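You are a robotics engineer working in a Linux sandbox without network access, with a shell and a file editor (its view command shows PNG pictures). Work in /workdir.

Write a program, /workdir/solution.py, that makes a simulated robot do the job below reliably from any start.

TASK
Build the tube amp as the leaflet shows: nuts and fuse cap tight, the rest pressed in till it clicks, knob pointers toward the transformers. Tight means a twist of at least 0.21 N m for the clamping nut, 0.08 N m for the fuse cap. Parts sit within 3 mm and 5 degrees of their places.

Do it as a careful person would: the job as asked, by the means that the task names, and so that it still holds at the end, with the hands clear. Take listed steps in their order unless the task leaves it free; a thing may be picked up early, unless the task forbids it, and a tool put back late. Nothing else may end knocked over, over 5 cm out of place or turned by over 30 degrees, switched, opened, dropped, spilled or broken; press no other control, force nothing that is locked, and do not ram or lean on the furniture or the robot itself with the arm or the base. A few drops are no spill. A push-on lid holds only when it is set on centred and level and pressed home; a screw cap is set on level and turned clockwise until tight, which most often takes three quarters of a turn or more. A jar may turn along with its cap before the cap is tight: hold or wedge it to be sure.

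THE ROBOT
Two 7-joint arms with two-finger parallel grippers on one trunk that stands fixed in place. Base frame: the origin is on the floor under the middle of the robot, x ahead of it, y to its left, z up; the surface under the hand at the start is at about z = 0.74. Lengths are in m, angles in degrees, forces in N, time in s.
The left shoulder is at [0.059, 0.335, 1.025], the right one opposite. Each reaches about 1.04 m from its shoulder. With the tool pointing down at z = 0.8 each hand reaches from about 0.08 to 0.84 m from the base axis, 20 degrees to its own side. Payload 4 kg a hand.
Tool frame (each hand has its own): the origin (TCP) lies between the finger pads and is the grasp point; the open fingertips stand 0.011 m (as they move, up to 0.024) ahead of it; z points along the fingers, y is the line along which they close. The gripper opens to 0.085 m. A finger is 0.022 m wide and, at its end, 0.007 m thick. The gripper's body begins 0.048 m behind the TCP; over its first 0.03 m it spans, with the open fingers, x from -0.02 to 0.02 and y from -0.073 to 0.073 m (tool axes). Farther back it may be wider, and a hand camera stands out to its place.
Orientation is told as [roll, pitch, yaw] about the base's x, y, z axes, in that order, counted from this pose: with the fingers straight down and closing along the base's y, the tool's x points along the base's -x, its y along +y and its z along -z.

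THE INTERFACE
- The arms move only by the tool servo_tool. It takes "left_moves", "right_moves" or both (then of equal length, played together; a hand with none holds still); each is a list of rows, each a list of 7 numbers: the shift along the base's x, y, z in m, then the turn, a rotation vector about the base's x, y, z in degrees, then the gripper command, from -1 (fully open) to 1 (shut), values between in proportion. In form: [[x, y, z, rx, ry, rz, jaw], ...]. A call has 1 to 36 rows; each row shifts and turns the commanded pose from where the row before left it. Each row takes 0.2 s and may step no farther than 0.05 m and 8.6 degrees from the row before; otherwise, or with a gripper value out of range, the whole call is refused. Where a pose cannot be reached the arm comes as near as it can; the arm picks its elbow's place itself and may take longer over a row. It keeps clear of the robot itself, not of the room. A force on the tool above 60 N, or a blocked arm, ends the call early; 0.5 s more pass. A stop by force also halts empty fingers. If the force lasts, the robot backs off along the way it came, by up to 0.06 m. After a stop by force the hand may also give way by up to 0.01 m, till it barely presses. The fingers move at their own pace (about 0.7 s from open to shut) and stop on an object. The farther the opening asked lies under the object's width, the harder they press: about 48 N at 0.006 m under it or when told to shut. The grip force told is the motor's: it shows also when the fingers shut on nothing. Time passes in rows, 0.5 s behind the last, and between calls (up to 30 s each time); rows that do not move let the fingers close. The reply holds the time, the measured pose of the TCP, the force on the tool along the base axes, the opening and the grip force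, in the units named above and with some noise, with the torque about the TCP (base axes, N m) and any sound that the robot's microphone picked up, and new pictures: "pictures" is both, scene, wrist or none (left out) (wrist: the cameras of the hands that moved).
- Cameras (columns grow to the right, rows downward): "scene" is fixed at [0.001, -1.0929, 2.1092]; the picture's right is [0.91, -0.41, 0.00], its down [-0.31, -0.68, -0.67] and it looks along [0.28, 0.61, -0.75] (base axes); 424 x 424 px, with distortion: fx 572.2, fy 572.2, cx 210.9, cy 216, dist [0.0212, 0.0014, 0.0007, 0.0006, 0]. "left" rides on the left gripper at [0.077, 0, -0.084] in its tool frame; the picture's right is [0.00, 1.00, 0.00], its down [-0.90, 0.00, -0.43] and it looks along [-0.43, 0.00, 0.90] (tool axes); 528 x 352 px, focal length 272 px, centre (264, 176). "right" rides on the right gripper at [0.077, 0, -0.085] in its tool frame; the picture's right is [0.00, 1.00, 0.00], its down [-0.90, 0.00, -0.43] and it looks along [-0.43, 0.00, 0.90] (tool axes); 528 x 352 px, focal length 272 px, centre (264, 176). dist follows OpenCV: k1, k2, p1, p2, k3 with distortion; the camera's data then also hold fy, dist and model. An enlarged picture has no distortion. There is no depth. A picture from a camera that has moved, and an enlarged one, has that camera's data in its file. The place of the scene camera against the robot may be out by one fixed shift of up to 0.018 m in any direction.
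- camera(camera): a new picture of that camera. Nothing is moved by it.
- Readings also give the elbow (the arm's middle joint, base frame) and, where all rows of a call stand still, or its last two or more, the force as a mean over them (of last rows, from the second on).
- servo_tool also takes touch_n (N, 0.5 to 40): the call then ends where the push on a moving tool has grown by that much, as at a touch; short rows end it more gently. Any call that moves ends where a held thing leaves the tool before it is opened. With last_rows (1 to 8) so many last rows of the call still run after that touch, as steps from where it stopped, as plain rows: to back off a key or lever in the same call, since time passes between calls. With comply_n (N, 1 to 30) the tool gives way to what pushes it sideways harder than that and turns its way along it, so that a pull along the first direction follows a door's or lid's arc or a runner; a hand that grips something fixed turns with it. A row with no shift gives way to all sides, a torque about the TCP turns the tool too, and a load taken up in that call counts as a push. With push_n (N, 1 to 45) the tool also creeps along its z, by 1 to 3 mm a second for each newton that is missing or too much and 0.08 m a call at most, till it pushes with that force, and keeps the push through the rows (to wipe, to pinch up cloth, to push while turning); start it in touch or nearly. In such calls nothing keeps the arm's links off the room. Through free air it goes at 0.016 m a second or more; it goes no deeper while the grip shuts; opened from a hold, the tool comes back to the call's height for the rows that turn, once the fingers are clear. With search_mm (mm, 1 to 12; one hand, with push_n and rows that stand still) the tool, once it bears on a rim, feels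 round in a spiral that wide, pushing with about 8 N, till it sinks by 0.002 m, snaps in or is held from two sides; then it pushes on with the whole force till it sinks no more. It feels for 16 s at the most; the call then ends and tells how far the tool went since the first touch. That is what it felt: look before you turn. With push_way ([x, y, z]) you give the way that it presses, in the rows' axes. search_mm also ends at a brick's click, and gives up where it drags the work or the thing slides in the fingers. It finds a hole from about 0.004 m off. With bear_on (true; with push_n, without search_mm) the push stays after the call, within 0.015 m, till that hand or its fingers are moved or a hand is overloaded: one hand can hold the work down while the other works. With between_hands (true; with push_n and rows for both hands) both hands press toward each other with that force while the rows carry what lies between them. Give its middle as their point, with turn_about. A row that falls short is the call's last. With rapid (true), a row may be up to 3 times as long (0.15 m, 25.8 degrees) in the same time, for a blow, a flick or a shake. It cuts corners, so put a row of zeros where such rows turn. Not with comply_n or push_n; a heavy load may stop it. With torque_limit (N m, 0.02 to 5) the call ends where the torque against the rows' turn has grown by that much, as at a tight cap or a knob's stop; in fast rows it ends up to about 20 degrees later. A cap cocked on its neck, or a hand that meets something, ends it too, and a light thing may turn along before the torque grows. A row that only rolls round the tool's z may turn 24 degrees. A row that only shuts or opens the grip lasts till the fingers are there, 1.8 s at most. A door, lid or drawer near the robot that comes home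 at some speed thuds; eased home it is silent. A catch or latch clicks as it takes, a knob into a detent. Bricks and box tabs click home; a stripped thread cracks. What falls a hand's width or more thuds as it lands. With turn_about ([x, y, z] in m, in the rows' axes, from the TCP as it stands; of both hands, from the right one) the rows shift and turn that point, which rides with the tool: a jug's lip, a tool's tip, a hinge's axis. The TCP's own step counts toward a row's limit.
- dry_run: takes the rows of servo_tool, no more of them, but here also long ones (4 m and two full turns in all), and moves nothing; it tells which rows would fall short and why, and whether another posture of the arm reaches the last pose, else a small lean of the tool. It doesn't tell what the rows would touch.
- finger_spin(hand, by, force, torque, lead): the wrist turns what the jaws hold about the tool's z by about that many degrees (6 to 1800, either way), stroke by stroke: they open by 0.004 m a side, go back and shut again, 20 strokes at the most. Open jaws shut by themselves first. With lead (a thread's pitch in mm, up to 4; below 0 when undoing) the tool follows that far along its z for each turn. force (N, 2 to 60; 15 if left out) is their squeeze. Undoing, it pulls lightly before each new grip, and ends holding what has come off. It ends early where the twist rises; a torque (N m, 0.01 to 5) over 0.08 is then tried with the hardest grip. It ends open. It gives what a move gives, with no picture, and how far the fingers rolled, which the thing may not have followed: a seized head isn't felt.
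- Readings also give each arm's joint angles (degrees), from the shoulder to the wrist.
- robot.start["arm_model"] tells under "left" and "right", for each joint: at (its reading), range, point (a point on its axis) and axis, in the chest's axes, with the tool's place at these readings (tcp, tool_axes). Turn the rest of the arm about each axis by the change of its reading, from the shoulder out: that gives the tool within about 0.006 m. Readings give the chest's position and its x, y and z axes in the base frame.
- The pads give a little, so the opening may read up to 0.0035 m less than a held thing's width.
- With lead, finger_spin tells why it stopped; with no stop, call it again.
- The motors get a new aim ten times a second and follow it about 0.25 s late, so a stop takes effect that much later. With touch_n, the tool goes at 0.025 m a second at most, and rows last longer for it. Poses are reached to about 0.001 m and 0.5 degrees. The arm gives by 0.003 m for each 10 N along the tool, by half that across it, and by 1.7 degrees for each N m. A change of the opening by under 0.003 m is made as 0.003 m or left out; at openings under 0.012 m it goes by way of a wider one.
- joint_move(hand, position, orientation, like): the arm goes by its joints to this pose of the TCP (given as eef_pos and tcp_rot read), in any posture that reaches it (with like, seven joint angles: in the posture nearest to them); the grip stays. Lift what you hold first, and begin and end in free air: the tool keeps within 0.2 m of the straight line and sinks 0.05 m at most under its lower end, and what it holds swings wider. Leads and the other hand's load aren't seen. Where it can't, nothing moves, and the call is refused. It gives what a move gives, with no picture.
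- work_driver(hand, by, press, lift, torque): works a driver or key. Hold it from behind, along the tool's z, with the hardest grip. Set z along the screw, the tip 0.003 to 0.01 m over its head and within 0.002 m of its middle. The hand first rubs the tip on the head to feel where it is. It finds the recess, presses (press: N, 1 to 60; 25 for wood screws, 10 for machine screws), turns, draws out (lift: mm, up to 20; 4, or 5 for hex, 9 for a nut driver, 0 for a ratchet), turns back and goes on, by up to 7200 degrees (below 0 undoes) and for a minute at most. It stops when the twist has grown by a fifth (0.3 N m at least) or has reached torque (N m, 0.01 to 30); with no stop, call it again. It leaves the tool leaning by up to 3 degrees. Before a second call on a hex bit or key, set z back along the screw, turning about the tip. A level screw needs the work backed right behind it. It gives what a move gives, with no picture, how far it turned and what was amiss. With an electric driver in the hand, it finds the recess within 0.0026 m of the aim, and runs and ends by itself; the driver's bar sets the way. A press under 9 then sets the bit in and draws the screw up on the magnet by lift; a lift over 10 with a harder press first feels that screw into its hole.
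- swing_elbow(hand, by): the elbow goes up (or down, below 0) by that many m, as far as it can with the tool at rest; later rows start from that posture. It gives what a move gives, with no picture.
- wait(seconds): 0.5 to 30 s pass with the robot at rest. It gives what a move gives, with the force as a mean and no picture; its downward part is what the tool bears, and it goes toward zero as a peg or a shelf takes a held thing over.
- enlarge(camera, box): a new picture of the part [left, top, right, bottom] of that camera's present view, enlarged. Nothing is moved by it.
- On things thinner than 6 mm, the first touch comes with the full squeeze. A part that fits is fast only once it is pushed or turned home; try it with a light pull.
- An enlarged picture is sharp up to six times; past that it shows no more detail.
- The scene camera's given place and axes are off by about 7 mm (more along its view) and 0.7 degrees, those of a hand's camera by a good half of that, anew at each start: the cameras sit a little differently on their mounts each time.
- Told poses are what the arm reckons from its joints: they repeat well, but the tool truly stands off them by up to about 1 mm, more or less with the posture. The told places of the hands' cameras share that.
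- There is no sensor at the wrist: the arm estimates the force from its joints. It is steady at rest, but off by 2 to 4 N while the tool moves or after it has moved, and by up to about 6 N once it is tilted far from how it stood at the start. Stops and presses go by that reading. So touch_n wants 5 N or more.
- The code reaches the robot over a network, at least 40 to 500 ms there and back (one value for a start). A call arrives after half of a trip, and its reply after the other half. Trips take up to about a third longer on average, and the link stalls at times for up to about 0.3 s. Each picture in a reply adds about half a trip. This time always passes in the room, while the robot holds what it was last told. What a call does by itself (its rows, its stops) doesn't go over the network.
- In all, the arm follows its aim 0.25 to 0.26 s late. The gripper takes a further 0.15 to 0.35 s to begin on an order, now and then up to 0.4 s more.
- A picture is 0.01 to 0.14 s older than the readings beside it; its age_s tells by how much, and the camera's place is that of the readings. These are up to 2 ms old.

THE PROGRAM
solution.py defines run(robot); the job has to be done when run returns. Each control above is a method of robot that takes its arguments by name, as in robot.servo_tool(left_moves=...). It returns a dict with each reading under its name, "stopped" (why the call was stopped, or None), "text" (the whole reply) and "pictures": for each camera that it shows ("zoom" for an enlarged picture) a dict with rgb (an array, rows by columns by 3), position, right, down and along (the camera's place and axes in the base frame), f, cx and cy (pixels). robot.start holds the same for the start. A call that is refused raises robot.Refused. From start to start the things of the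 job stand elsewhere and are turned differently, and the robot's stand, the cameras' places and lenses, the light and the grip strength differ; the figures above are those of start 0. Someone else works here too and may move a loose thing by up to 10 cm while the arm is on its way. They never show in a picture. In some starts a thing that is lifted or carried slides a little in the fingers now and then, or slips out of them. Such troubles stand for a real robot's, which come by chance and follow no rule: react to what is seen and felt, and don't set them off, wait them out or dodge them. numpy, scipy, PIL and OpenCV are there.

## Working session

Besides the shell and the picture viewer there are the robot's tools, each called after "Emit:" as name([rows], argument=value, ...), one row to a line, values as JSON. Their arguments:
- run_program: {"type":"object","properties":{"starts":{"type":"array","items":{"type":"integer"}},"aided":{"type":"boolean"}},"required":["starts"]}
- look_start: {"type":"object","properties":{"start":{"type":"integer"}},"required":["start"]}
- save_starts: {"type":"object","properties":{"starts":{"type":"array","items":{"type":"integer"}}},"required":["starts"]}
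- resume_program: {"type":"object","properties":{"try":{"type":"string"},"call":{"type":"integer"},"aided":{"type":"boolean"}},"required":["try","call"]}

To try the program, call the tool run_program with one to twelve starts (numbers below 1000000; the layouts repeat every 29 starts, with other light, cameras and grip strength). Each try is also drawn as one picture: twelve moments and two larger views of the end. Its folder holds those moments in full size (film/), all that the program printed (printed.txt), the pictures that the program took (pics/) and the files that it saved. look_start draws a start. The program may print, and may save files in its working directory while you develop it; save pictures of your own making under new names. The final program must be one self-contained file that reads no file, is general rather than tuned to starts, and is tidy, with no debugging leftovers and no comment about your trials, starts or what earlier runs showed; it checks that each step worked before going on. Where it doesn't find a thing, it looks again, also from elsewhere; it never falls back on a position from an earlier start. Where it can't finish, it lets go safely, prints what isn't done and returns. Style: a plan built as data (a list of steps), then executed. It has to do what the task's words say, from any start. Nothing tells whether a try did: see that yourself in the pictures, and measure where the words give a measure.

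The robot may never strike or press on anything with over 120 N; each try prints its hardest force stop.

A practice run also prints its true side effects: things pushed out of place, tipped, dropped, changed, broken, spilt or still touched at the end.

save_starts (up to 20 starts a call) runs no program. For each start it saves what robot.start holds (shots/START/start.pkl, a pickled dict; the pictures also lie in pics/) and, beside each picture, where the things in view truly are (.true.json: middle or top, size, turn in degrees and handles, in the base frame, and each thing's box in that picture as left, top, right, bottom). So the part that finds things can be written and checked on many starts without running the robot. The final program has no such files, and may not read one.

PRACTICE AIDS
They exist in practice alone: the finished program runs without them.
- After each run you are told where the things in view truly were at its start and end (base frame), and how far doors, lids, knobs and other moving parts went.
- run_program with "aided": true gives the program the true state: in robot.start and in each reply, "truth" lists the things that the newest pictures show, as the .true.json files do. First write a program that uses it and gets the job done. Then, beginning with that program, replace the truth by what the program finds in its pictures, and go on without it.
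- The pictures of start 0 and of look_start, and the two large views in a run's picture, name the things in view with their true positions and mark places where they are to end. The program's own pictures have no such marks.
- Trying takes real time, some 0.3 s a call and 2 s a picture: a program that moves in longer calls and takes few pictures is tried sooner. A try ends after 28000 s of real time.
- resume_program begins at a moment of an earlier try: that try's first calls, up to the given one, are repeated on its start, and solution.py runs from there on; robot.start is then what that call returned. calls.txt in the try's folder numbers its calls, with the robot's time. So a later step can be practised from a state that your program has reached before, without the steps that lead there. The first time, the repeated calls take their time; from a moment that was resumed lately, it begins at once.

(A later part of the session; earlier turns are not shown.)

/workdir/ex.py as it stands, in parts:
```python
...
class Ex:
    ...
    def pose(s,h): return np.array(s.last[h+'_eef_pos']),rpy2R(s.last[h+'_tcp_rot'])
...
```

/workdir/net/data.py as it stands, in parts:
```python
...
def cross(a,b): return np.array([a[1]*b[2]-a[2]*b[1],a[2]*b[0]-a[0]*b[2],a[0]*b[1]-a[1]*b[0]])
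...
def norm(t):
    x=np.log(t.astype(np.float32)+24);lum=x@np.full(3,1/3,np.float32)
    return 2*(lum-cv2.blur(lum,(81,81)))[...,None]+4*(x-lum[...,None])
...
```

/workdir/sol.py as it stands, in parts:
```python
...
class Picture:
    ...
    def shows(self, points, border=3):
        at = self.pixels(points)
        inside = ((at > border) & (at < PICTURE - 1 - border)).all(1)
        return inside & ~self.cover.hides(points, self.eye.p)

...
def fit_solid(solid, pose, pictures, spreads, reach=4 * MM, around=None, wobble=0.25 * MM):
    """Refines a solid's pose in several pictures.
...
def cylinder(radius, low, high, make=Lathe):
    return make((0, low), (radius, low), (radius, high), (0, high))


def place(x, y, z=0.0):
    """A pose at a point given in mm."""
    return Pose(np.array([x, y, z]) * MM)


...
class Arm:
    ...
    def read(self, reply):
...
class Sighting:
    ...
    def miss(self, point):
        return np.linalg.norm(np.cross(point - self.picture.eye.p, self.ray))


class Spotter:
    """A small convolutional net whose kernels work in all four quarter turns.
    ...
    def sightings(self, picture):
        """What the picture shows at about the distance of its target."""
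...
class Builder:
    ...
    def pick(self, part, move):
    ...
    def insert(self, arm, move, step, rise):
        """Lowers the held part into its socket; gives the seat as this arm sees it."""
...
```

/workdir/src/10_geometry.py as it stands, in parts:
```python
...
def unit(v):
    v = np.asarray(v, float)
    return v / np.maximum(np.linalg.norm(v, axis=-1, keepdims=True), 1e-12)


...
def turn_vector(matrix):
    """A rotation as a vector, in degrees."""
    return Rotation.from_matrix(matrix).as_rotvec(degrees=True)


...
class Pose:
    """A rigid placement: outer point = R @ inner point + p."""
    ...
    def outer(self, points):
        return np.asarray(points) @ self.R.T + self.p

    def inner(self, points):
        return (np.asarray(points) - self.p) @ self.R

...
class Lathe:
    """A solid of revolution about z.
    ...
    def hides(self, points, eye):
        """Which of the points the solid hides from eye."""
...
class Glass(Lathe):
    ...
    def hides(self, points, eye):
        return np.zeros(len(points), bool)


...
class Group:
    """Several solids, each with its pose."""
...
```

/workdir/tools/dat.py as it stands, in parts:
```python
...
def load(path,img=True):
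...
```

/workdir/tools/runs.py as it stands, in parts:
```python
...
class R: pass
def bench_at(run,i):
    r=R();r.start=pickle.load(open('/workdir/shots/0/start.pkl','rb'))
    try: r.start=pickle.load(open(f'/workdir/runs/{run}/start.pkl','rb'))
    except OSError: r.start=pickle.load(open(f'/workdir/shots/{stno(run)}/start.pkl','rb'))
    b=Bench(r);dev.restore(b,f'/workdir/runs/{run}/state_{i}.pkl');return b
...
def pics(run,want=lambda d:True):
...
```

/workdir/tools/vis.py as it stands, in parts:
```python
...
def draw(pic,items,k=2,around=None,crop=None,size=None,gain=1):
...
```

```bash
cd /workdir && export OMP_NUM_THREADS=1 OPENBLAS_NUM_THREADS=1 && cat > /tmp/l.py <<'E'
import sys;sys.path.insert(0,'/workdir/tools')
from runs import *
ims=[]
for run in ['015_start4','015_start5','015_start8','015_start25']:
    b=bench_at(run,'end');link=[p for p in b.mounted if p.kind is LINK][0]
    n0=pickle.load(open(f'runs/{run}/state_10.pkl','rb'))['n']
    P=[p for p in pics(run,lambda d:d['n']>n0-6) if p.shows(link.pose.p[None],25)[0]]
    P=[p for p in P if not Group([(m.kind.body,m.pose) for m in p.mounted if m.kind is not LINK]).hides(link.pose.p[None]+.008*Z,p.eye.p)[0]]
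    P=pick(P,link.pose.p+.015*Z,Group([(CHASSIS,b.frame)]),4)
    around=Group([(CHASSIS,b.frame)])
    f=fit_solid(LINK.look,link.pose,P,[1,1,1,4,4,4],2*MM,around)
    print(run,len(P),link.pose.inner(f.pose.p)*1e3,turn_vector(link.pose.R.T@f.pose.R),f.support,fit_solid(LINK.look,link.pose,P,[1,1,1,.01,.01,1],2*MM,around).support)
    ims+=[draw(p,[(LINK.look,link.pose)],around=around,crop=(link.pose.p,.026),size=250) for p in (P*4)[:4]]
    # shield both ways
    P=pics(run,lambda d:d['by']=='inspect');C=pics(run,lambda d:d['by']=='pick')
    for c in C:
        s=min(c.loose,key=lambda p:np.linalg.norm(p.pose.p-c.target))
        if s.kind is SHIELD:
            V=[p for p in P if c.i-5<p.i<c.i and np.linalg.norm(p.target-c.target)<.02]
            sp=Spotter()
            print('   shield',[round(fit_solid(SHIELD.look,s.pose@Pose(R=R_),V,[1,1,1,2,2,.01],1.5*MM).support,3) for R_ in (np.eye(3),DOWN)],[(round(unit(p.eye.p-s.pose.p)@s.pose.z,2),[round(x.way@s.pose.z*x.score,1) for x in sp.sightings(p) if x.label is SHIELD and x.miss(s.pose.p)<.008]) for p in V+[c]])
cv2.imwrite('/tmp/a.png',np.vstack([np.hstack(ims[i:i+4]) for i in range(0,16,4)]))
E
python3 /tmp/l.py | sed 's/np.float[0-9]*//g'
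```

```text
015_start4 4 [-0.79  0.33  0.1 ] [-0.41  2.51  0.54] 0.4788088916304593 0.47127065511982286
   shield [0.503, 0.492] [((0.51), [(2.4)]), ((0.02), [(-0.4)]), ((-0.48), [(4.5)]), ((0.59), [(3.7)])]
   shield [0.0, 0.0] [((0.92), [(-0.0)])]
015_start5 4 [-0.67 -0.28 -0.38] [-0.33  2.71  0.33] 0.5314177666329035 0.503846093155424
   shield [0.557, 0.492] [((0.54), [(2.5)]), ((0.46), [(4.1)]), ((0.8), [(0.1)])]
   shield [0.492, 0.459] [((0.36), [(-0.3)]), ((0.56), [(2.3)]), ((-0.13), [(-0.4)]), ((0.19), [(0.4)]), ((0.92), [])]
015_start8 4 [ 0.43 -0.35 -1.13] [-0.34  1.09 -0.46] 0.503748180510272 0.5118083848839399
   shield [0.56, 0.535] [((0.19), [(-0.5)]), ((-0.37), [(2.5)]), ((-0.56), [(6.0)]), ((0.59), [(3.8)])]
   shield [0.531, 0.488] [((-0.29), [(3.0)]), ((-0.57), [(6.3)]), ((0.92), [(2.1)])]
015_start25 4 [ 0.62 -0.47  0.28] [-0.61  3.16 -0.21] 0.5231427218774014 0.4954664300656704
   shield [0.53, 0.492] [((-0.58), [(5.2)]), ((-0.01), [(0.2)]), ((0.4), [(2.8)])]
   shield [0.526, 0.513] [((-0.27), [(-0.2)]), ((-0.26), [(0.4)]), ((0.33), [(1.8)]), ((0.59), [(3.3)]), ((0.79), [(2.9)])]
```

View /tmp/a.png

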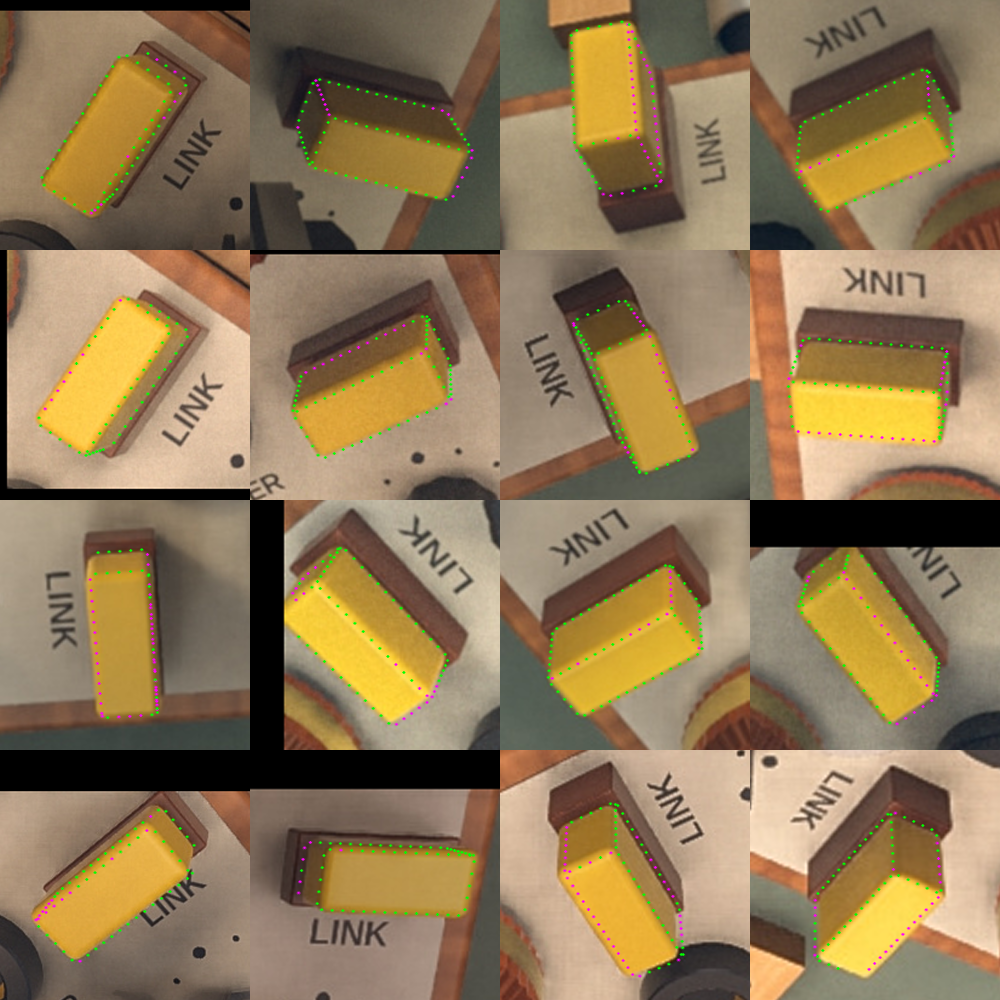

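```bash
cd /workdir && export OMP_NUM_THREADS=1 OPENBLAS_NUM_THREADS=1 && cat > /tmp/l.py <<'E'
import sys;sys.path.insert(0,'/workdir/tools')
from runs import *
np.set_printoptions(precision=1)
A={}
for run in ['015_start4','015_start5','015_start8','015_start25']:
    b=bench_at(run,'end');PP=pics(run,lambda d:d['by']=='mount')
    for m in b.mounted:
        P=[p for p in PP if np.allclose(p.target,m.pose.p)]
        if not P: continue
        i=min(range(19),key=lambda i:np.linalg.norm((b.frame@PLAN[i].seat).p-m.pose.p)+(PLAN[i].kind is not m.kind))
        mo=Group([(q.kind.body,q.pose) for q in P[0].mounted+[m]])
        ch=fit_solid(CHASSIS,b.frame,P,[1,1,1,.01,.01,.02],2*MM,mo).pose
        around=Group([(CHASSIS,ch)]+[(q.kind.body,q.pose) for q in P[0].mounted])
        f=fit_solid(m.kind.look,m.pose,P,[1,1,1,.01,.01,1 if m.kind.symmetry else .01],2*MM,around)
        A.setdefault(i,[]).append(f"{(ch@PLAN[i].seat).inner(f.pose.p)*1e3} {f.support:.2f}")
for i in sorted(A): print(i,PLAN[i].kind.name,*A[i])
E
python3 /tmp/l.py; grep -h "chassis\|=== step 9\|=== step 10\|touch \|search \|move" runs/015_start{4,5,8,25}/log.txt | awk '/step 9/,/step 10/' | grep -v "^#\|step 10" | cut -c1-120
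```

```text
0 fuse [-0.5  0.1 -0.5] 0.63 [-0.   0.1 -0.2] 0.71 [ 0.1 -0.5 -1.3] 0.65 [ 0.3  0.5 -1.1] 0.69
1 ring transformer [ 0.5 -0.1 -0.7] 0.63 [-0.4 -0.4 -0.4] 0.07 [ 0.7 -0.1 -1.1] 0.68 [-0.2 -0.1 -1.1] 0.73
2 ring transformer [ 0.5  0.3 -0.3] 0.58 [ 0.5 -0.4 -0.6] 0.68 [ 0.2 -0.4 -0.7] 0.65 [ 0.8  0.1 -0.5] 0.55
3 fuse cap [ 0.1 -0.   0.9] 0.60 [0.1 0.1 0.7] 0.60 [0.  0.1 0.6] 0.58 [-0.1  0.1  0.3] 0.67
4 clamping nut [-0.1  0.  -0.9] 0.67 [-0.   0.1 -0.4] 0.53 [ 0.1 -0.1 -0.2] 0.58 [ 0.2  0.  -0.5] 0.60
5 clamping nut [ 0.  -0.  -0.3] 0.64 [ 0.   0.1 -0.3] 0.71 [-0.1 -0.  -0.1] 0.57 [-0.1  0.1 -1.3] 0.66
6 can capacitor [ 0.1  0.1 -0.4] 0.72 [ 0.1  0.3 -0.1] 0.71 [-0.1  0.1 -0. ] 0.69 [ 0.4  0.2 -0.4] 0.76
7 can capacitor [ 0.1  0.4 -0.4] 0.73 [ 0.3  0.  -0.5] 0.72 [ 0.  -0.5  0.1] 0.70 [ 0.1 -0.1 -0.4] 0.76
8 lamp jewel [ 0.1  0.1 -0.4] 0.79 [ 0.   0.1 -0.3] 0.80 [ 0.1 -0.1  0.2] 0.77 [ 0.   0.1 -0.2] 0.84
9 bridging link [-0.6 -0.2  0.7] 0.52 [ 0.8  0.  -0.8] 0.46 [-0.5  0.4  0.7] 0.57 [ 0.4  0.2 -0.5] 0.45
10 pointer knob [-0.   0.1 -0.3] 0.65 [ 0.   0.1 -0.4] 0.72 [ 0.1 -0.1 -0.7] 0.71 [ 0.   0.1 -0.2] 0.74
11 pointer knob [-0.   0.1 -0.2] 0.68 [-0.   0.1 -0.3] 0.71 [ 0.2 -0.  -0.5] 0.69 [-0.   0.  -0.5] 0.75
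12 small tube [-0.2  0.2  0.8] 0.47 [0.  0.3 0.9] 0.54 [-0.1  0.1  1. ] 0.48 [0.1 0.2 0.9] 0.54
13 small tube [0.  0.1 1.2] 0.45 [ 0.2 -0.2  0.8] 0.56 [0.2 0.3 0.8] 0.53 [0.5 0.5 0.4] 0.53
14 tube shield [ 0.3 -0.4 -0.5] 0.57 [ 0.1 -0.2 -0.3] 0.55 [ 0.5 -0.5 -0.4] 0.56 [ 0.2  0.1 -0.4] 0.64
15 tube shield [ 0.3 -0.5 -0.2] 0.55 [ 0.1 -0.1  0.1] 0.50 [-0.1  0.2 -0.2] 0.56 [ 0.2 -0.3  0.1] 0.57
16 power tube [ 0.  -0.1  0.7] 0.47 [-0.1 -0.   1. ] 0.62 [ 0.1 -0.2  0.8] 0.55 [ 0.2 -0.2  1. ] 0.65
17 power tube [0.  0.3 0.8] 0.45 [ 0.3  0.  -0. ] 0.54 [ 0.  -0.   0.6] 0.53 [0.1 0.  0.7] 0.61
18 rectifier tube [-0.1 -0.   0.6] 0.38 [0.1 0.1 0.4] 0.49 [-0.1 -0.   0.6] 0.44 [0.3 0.1 0.4] 0.47
=== step 9 bridging link call 556 t 1300 cpu 23 pic136
  move left lean 45 cost 15.7 seat open 41 goal [  -6. -116.   15.] up 1
bridging link: the left arm cannot go there: it found no way there; nothing moved
  move left lean 45 cost 14.8 seat open 41 goal [  -6. -116.   15.] up 1
  chassis 0.58 [0.53 0.15 0.1 ]
  touch [-0.5  0.  10. ] [1.5 0.2 1.2] False
  search [-2.4  0.6  0.6] [ 1.3 -0.1  2.7] False
=== step 9 bridging link call 549 t 1401 cpu 22 pic135
  move right lean 45 cost 13.8 seat open 41 goal [  -6. -116.   15.] up 1
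bridging link: the right arm cannot go there: it found no way there; nothing moved
  move right lean 45 cost 13.0 seat open 41 goal [  -6. -116.   15.] up 1
  chassis 0.63 [0.24 0.14 0.02]
  touch [-0.1  0.6  1.5] [-1.9  0.3  7.2] False
=== step 9 bridging link call 579 t 1314 cpu 24 pic140
  move right lean 30 cost 9.7 seat open 41 goal [  -6. -116.   15.] up 1
  chassis 0.61 [0.32 0.36 0.04]
  touch [-0.   0.2 10.9] [ 0.6 -0.1 -1.1] False
  search [-0.7 -0.4  2. ] [-0.9 -0.8  1.4] False
=== step 9 bridging link call 533 t 1258 cpu 21 pic134
  move right lean 45 cost 13.7 seat open 41 goal [  -6. -116.   15.] up 1
  chassis 0.72 [ 0.17  0.51 -0.  ]
  touch [-0.2 -0.1 13.5] [ 0.3 -0.3  0.4] False
  search [-1.6 -1.1  4.1] [-1.3 -1.   2.3] False
```

```bash
cd /workdir && export OMP_NUM_THREADS=1 OPENBLAS_NUM_THREADS=1 && cat > /tmp/l.py <<'E'
import sys;sys.path.insert(0,'/workdir/tools')
from runs import *
np.set_printoptions(precision=1)
class Soap(Box):
    def __init__(s,low,high,r,crease): super().__init__(low,high);s.r=r*MM;s.crease=crease
    def distance(s,points):
        beyond=abs(points-s.middle)-s.half+s.r
        return np.linalg.norm(np.maximum(beyond,0),axis=-1)+np.minimum(beyond.max(-1),0)-s.r
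    def hides(s,points,eye):
        return Box((s.middle-s.half+.5*s.r)/MM,(s.middle+s.half-.5*s.r)/MM).hides(points,eye)&(abs(s.distance(points))>1e-5)
    def outline(self, eye, step):
        points, tangents = [], []
        core=self.half-self.r
        for k, a, b in itertools.product(range(3), (-1, 1), (-1, 1)):
            corner=np.roll([0,a,b],k);e=np.eye(3)[k]
            view=eye-self.middle-corner*core;facing=(view*corner>0).sum()
            if facing==0 or facing==2 and not self.crease: continue
            n=unit(np.cross(view,e));n=n*np.sign(n@corner) if facing==1 else unit(corner)
            count=int(2*core[k]/step*(1 if facing==1 else self.crease))
            along = np.outer((np.arange(count) + 0.5) / max(count, 1) * 2 - 1, e)
            points.append(self.middle+(along+corner)*core+n*self.r);tangents.append(np.tile(e,(count,1)))
        return np.vstack(points), np.vstack(tangents)
S=[]
for run in ['015_start4','015_start5','015_start8','015_start25']:
    b=bench_at(run,'end');n0,n1=[pickle.load(open(f'runs/{run}/state_{k}.pkl','rb'))['n'] for k in (9,10)]
    PP=pics(run,lambda d:n0<d['n']<=n1);m=[p for p in b.mounted if p.kind is LINK][0]
    S.append(('M',b.frame@PLAN[9].seat,[p for p in PP if p.by=='mount'],Group([(CHASSIS,b.frame)])))
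    for c in PP:
        if c.by=='pick':
            s=min(c.loose,key=lambda p:np.linalg.norm(p.pose.p-c.target))
            if abs(s.pose.z[2])<.2: S.append(('L',s.pose,[p for p in PP if c.i-3<p.i<=c.i],None))
        if c.by=='check_load': S.append(('H',c.tool@c.load.pose,[c],None))
def model(bx,pr=1.9,pl=-14.7): return Group([(bx,Pose())]+[(cylinder(pr,pl,-3),place(0,y)) for y in (-9.5,9.5)])
for name,M in [('old',LINK.look)]+[(f'{t} {r} {cr}',model(Soap((-t,-15,-3),(t,15,15),r,cr),2,-15)) for t,r,cr in [(6,1.5,0),(6,2,0),(6,1,0),(6,2,.4),(5.5,1.5,0),(6.5,2,0)]]:
    o={'M':[],'L':[],'H':[]}
    for k,pose,P,ar in S:
        f=fit_solid(M,pose,P,[1,1,1,3,3,3] if k!='H' else [1.5,.3,1.5,.3,4,.3],2*MM,ar)
        o[k].append([f.support,*(pose.inner(f.pose.p)*1e3 if k!='L' else []),*(turn_vector(pose.R.T@f.pose.R) if k!='L' else np.degrees(f.pose.R[2,1:]))])
    print(name,*[f"{k} {np.mean(o[k],0)[0]:.2f} {np.mean(o[k],0)[1:]} sd {np.std(o[k],0)[1:]}" for k in o])
M=model(Soap((-6,-15,-3),(6,15,15),2,0),2,-15)
ims=[draw(P[-1],[(M,fit_solid(M,pose,P,[1,1,1,3,3,3] if k!='H' else [1.5,.3,1.5,.3,4,.3],2*MM,ar).pose)],around=ar,crop=(pose.p,.024),size=280) for k,pose,P,ar in S if k!='M'][:12]
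cv2.imwrite('/tmp/a.png',np.vstack([np.hstack((ims+ims)[i:i+4]) for i in range(0,12,4)]))
E
python3 /tmp/l.py
```

```text
old M 0.51 [-0.1  0.2 -0.1 -0.5  0.9 -0. ] sd [0.  0.2 0.4 0.6 1.3 0.2] L 0.55 [0.2 0. ] sd [0.2 0.7] H 0.55 [ 0.5 -0.  -0.1  0.  -0.2  0. ] sd [1.1 0.1 0.5 0.1 2.4 0. ]
6 1.5 0 M 0.48 [ 0.6  0.3  0.1 -0.  -0.   0.3] sd [0.8 0.2 0.2 1.  2.3 0.3] L 0.49 [0.  0.8] sd [0.2 0.9] H 0.45 [ 0.1 -0.1 -0.1  0.   0.2  0. ] sd [0.9 0.1 0.4 0.  2.1 0. ]
6 2 0 M 0.45 [-0.   0.4  0.2 -0.3  1.   0. ] sd [0.7 0.3 0.4 0.6 3.  0.4] L 0.46 [ 0.  -0.3] sd [0.5 2.1] H 0.44 [-0.1 -0.  -0.  -0.  -0.4  0. ] sd [0.8 0.2 0.4 0.  2.4 0. ]
6 1 0 M 0.52 [ 0.9  0.2 -0.1  0.9 -0.9  0.2] sd [0.5 0.1 0.6 0.9 1.5 0.3] L 0.49 [-0.2  0.5] sd [0.3 1.5] H 0.45 [ 0.2 -0.1 -0.2  0.   0.6  0. ] sd [1.  0.2 0.4 0.1 1.8 0. ]
6 2 0.4 M 0.43 [-0.4  0.4  0.2 -0.5  2.7  0. ] sd [0.2 0.3 0.4 0.5 0.8 0.4] L 0.46 [ 0.4 -0.9] sd [0.3 2.2] H 0.45 [-0.1 -0.  -0.2  0.   0.3  0. ] sd [0.8 0.1 0.5 0.  2.7 0. ]
5.5 1.5 0 M 0.44 [-0.3  0.3 -0.   0.1  1.4 -0. ] sd [0.3 0.3 0.3 1.3 2.7 0.1] L 0.44 [ 0.3 -0.7] sd [0.4 1.8] H 0.47 [-0.  -0.1 -0.1  0.   0.3  0. ] sd [0.8 0.1 0.4 0.  4.8 0. ]
6.5 2 0 M 0.57 [ 0.6  0.2 -0.  -0.1 -0.5  0.2] sd [0.5 0.1 0.3 0.6 0.7 0.3] L 0.49 [-0.1  0.7] sd [0.3 0.7] H 0.45 [-0.  -0.  -0.2  0.  -0.1  0. ] sd [1.  0.2 0.2 0.  0.5 0. ]
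```

View /tmp/a.png

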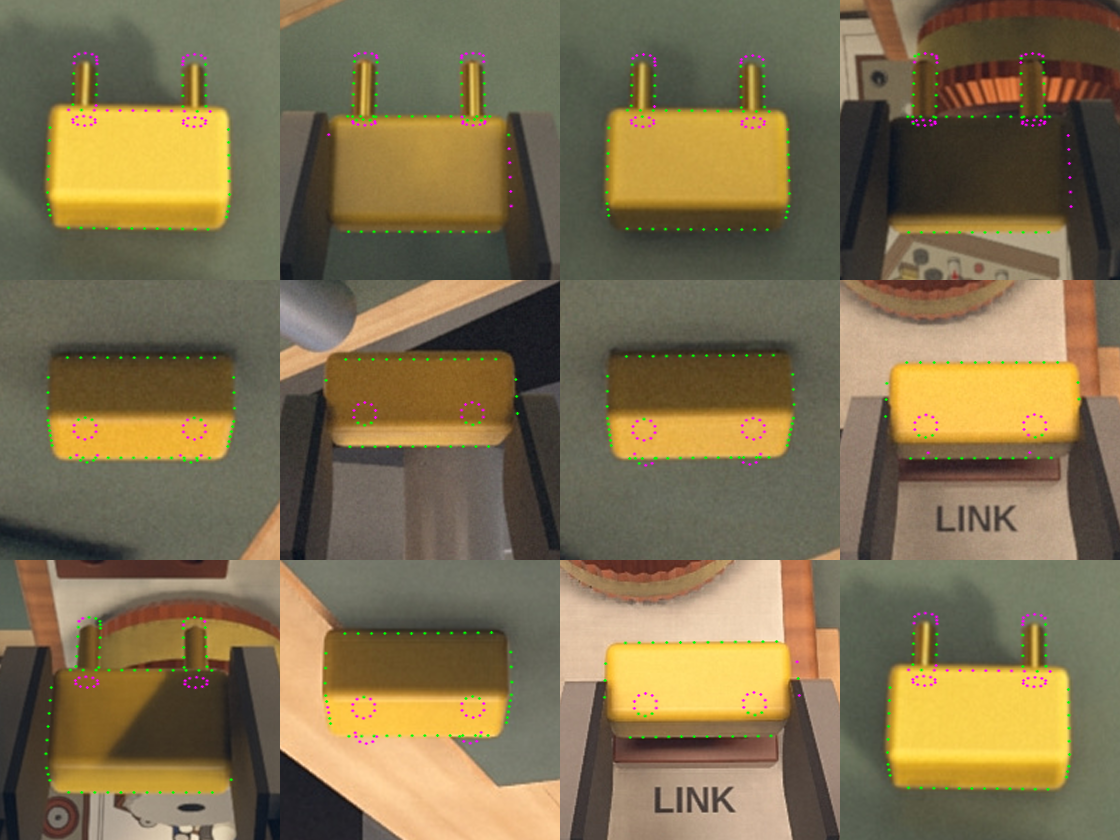

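```bash
cd /workdir && export OMP_NUM_THREADS=1 OPENBLAS_NUM_THREADS=1 && python3 - <<'E'
s=open('/tmp/l.py').read()
s=s[:s.index('def model')].replace("&(abs(s.distance(points))>1e-5)","")
s+='''
def model(bx,pl,z0): return Group([(bx,Pose())]+[(Lathe((0,pl),(1.4,pl+.6),(2,pl+2),(2,z0+1),(0,z0+1)),place(0,y)) for y in (-9.5,9.5)])
def ev(M):
    o={'M':[],'L':[],'H':[]}
    for k,pose,P,ar in S:
        f=fit_solid(M,pose,P,[1,1,1,3,3,3] if k!='H' else [1.5,.3,1.5,.3,4,.3],2*MM,ar)
        o[k].append([f.support,*(pose.inner(f.pose.p)*1e3 if k!='L' else [(f.pose.p[2]-P[0].frame.p[2])*1e3]),*(turn_vector(pose.R.T@f.pose.R) if k!='L' else np.degrees(f.pose.R[2,1:]))])
    return sum(np.mean(o[k],0)[0] for k in o),' '.join(f"{k} {np.mean(o[k],0)[0]:.2f} {np.mean(o[k],0)[1:]} sd {np.std(o[k],0)[1:]}" for k in o)
for name,mk_ in (('box',lambda x:model(Box((-x[0],-x[1],x[2]),(x[0],x[1],x[3])),x[4],x[2])),('soap',lambda x:model(Soap((-x[0],-x[1],x[2]),(x[0],x[1],x[3]),x[5],.5),x[4],x[2]))):
    x=np.array([6.5,14.7,-3,14.7,-13.5,1.5]) if name=='box' else np.array([7,15,-3,15,-13.5,2.])
    best=ev(mk_(x))
    for st in (.5,.25):
        for i in range(5+(name=='soap')):
            for d in (st,-st):
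                while True:
                    y=x.copy();y[i]+=d;e=ev(mk_(y))
                    if e[0]<=best[0]+.003: break
                    x,best=y,e
    print(name,x,best)
'''
open('/tmp/l2.py','w').write(s)
E
python3 /tmp/l2.py
```

```text
box [  6.   14.4  -2.8  14.7 -14.5   1.5] (np.float64(1.7894335682518863), 'M 0.59 [ 0.9  0.1  0.1 -1.  -2.3 -0.1] sd [0.5 0.3 0.2 0.5 1.1 0.2] L 0.59 [-42.   -0.8  -0.9] sd [0.2 1.5 1.3] H 0.61 [-0.1 -0.   0.1  0.  -0.3  0. ] sd [0.9 0.2 0.5 0.1 0.6 0. ]')
soap [  6.5  15.   -2.8  15.8 -13.5   2.5] (np.float64(1.8784217051816758), 'M 0.65 [ 0.6  0.2 -0.2 -0.7 -0.9 -0. ] sd [0.5 0.1 0.3 0.5 1.  0.1] L 0.60 [-41.9   0.1  -1.2] sd [0.2 0.7 0.9] H 0.63 [-0.2 -0.1 -0.2  0.   1.1  0. ] sd [0.9 0.1 0.7 0.  1.5 0. ]')
```

```bash
cd /workdir && export OMP_NUM_THREADS=1 OPENBLAS_NUM_THREADS=1 && python3 - <<'E'
import pickle,numpy as np
from scipy.optimize import least_squares
np.set_printoptions(precision=2,suppress=True)
D=pickle.load(open('/tmp/D.pkl','rb'))
for name,S in (('top',[x for x in D if x['top']]),('grip',[x for x in D if not x['top']]),('all',D)):
    S=[x for x in S if x['F'][2]>8 and x['step'] not in(1,2)]
    res=lambda c:np.concatenate([np.linalg.solve(x['J'][:3]*c[0]@x['J'][:3].T+np.eye(3)*c[1],x['d'])-x['F'] for x in S])
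    o=least_squares(res,[1,.3],loss='soft_l1',f_scale=2);r=o.fun.reshape(-1,3);print(name,o.x,r.std(0),np.percentile(abs(r),99,axis=0))
    pr=np.array([np.degrees(o.x[0]*1e-3*x['J'][3:]@x['J'][:3].T@x['F']) for x in S]);ob=np.array([x['r'] for x in S])
    print('  rot',(pr*ob).sum(0)/(pr*pr).sum(0),(pr-ob).std(0),ob.std(0))
E
grep -h -B1 "stage open" runs/015_*/log.txt | cut -c1-130
```

```text
top [1.08 0.3 ] [0.77 0.87 0.78] [2.29 2.25 1.93]
  rot [0.7  0.67 0.01] [0.26 0.24 0.13] [0.52 0.4  0.13]
grip [0.91 0.31] [0.98 0.88 1.08] [2.9  2.72 2.86]
  rot [1.07 0.78 2.02] [0.31 0.35 0.21] [0.47 0.44 0.24]
all [1.06 0.3 ] [0.87 0.89 1.04] [2.75 2.39 3.07]
  rot [0.74 0.68 1.08] [0.27 0.28 0.17] [0.51 0.45 0.18]
  inspect pic163 small tube [102.2 396.  -51. ] tilt 90 az -30 sup 0.51 sure 9.5 n2
  move left lean 60 cost 13.7 stage open 33 goal [-70. 305. -21.] up 1
--
  inspect pic105 clamping nut [-169.8  306.2  -41. ] tilt 0 az -115 sup 0.50 sure 8.9 n2
  move left lean 15 cost 9.1 stage open 41 goal [-85. 200. -40.] up 1
--
  inspect pic191 power tube [ 51.6 317.6 -33.5] tilt 91 az 89 sup 0.55 sure 9.4 n2
  move left lean 90 cost 15.2 stage open 41 goal [-145.  185.  -33.] up 0
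--
  inspect pic102 clamping nut [-180.2  371.1  -46.4] tilt 38 az 89 sup 0.53 sure 8.5 n2
  move left lean 45 cost 10.2 stage open 41 goal [-100.  230.  -40.] up 1
--
  inspect pic200 pointer knob [ -98.  -379.6  -46.4] tilt 90 az -58 sup 0.72 sure 6.3 n2
  move right lean 60 cost 10.5 stage open 39 goal [-100. -310.  -38.] up 1
```

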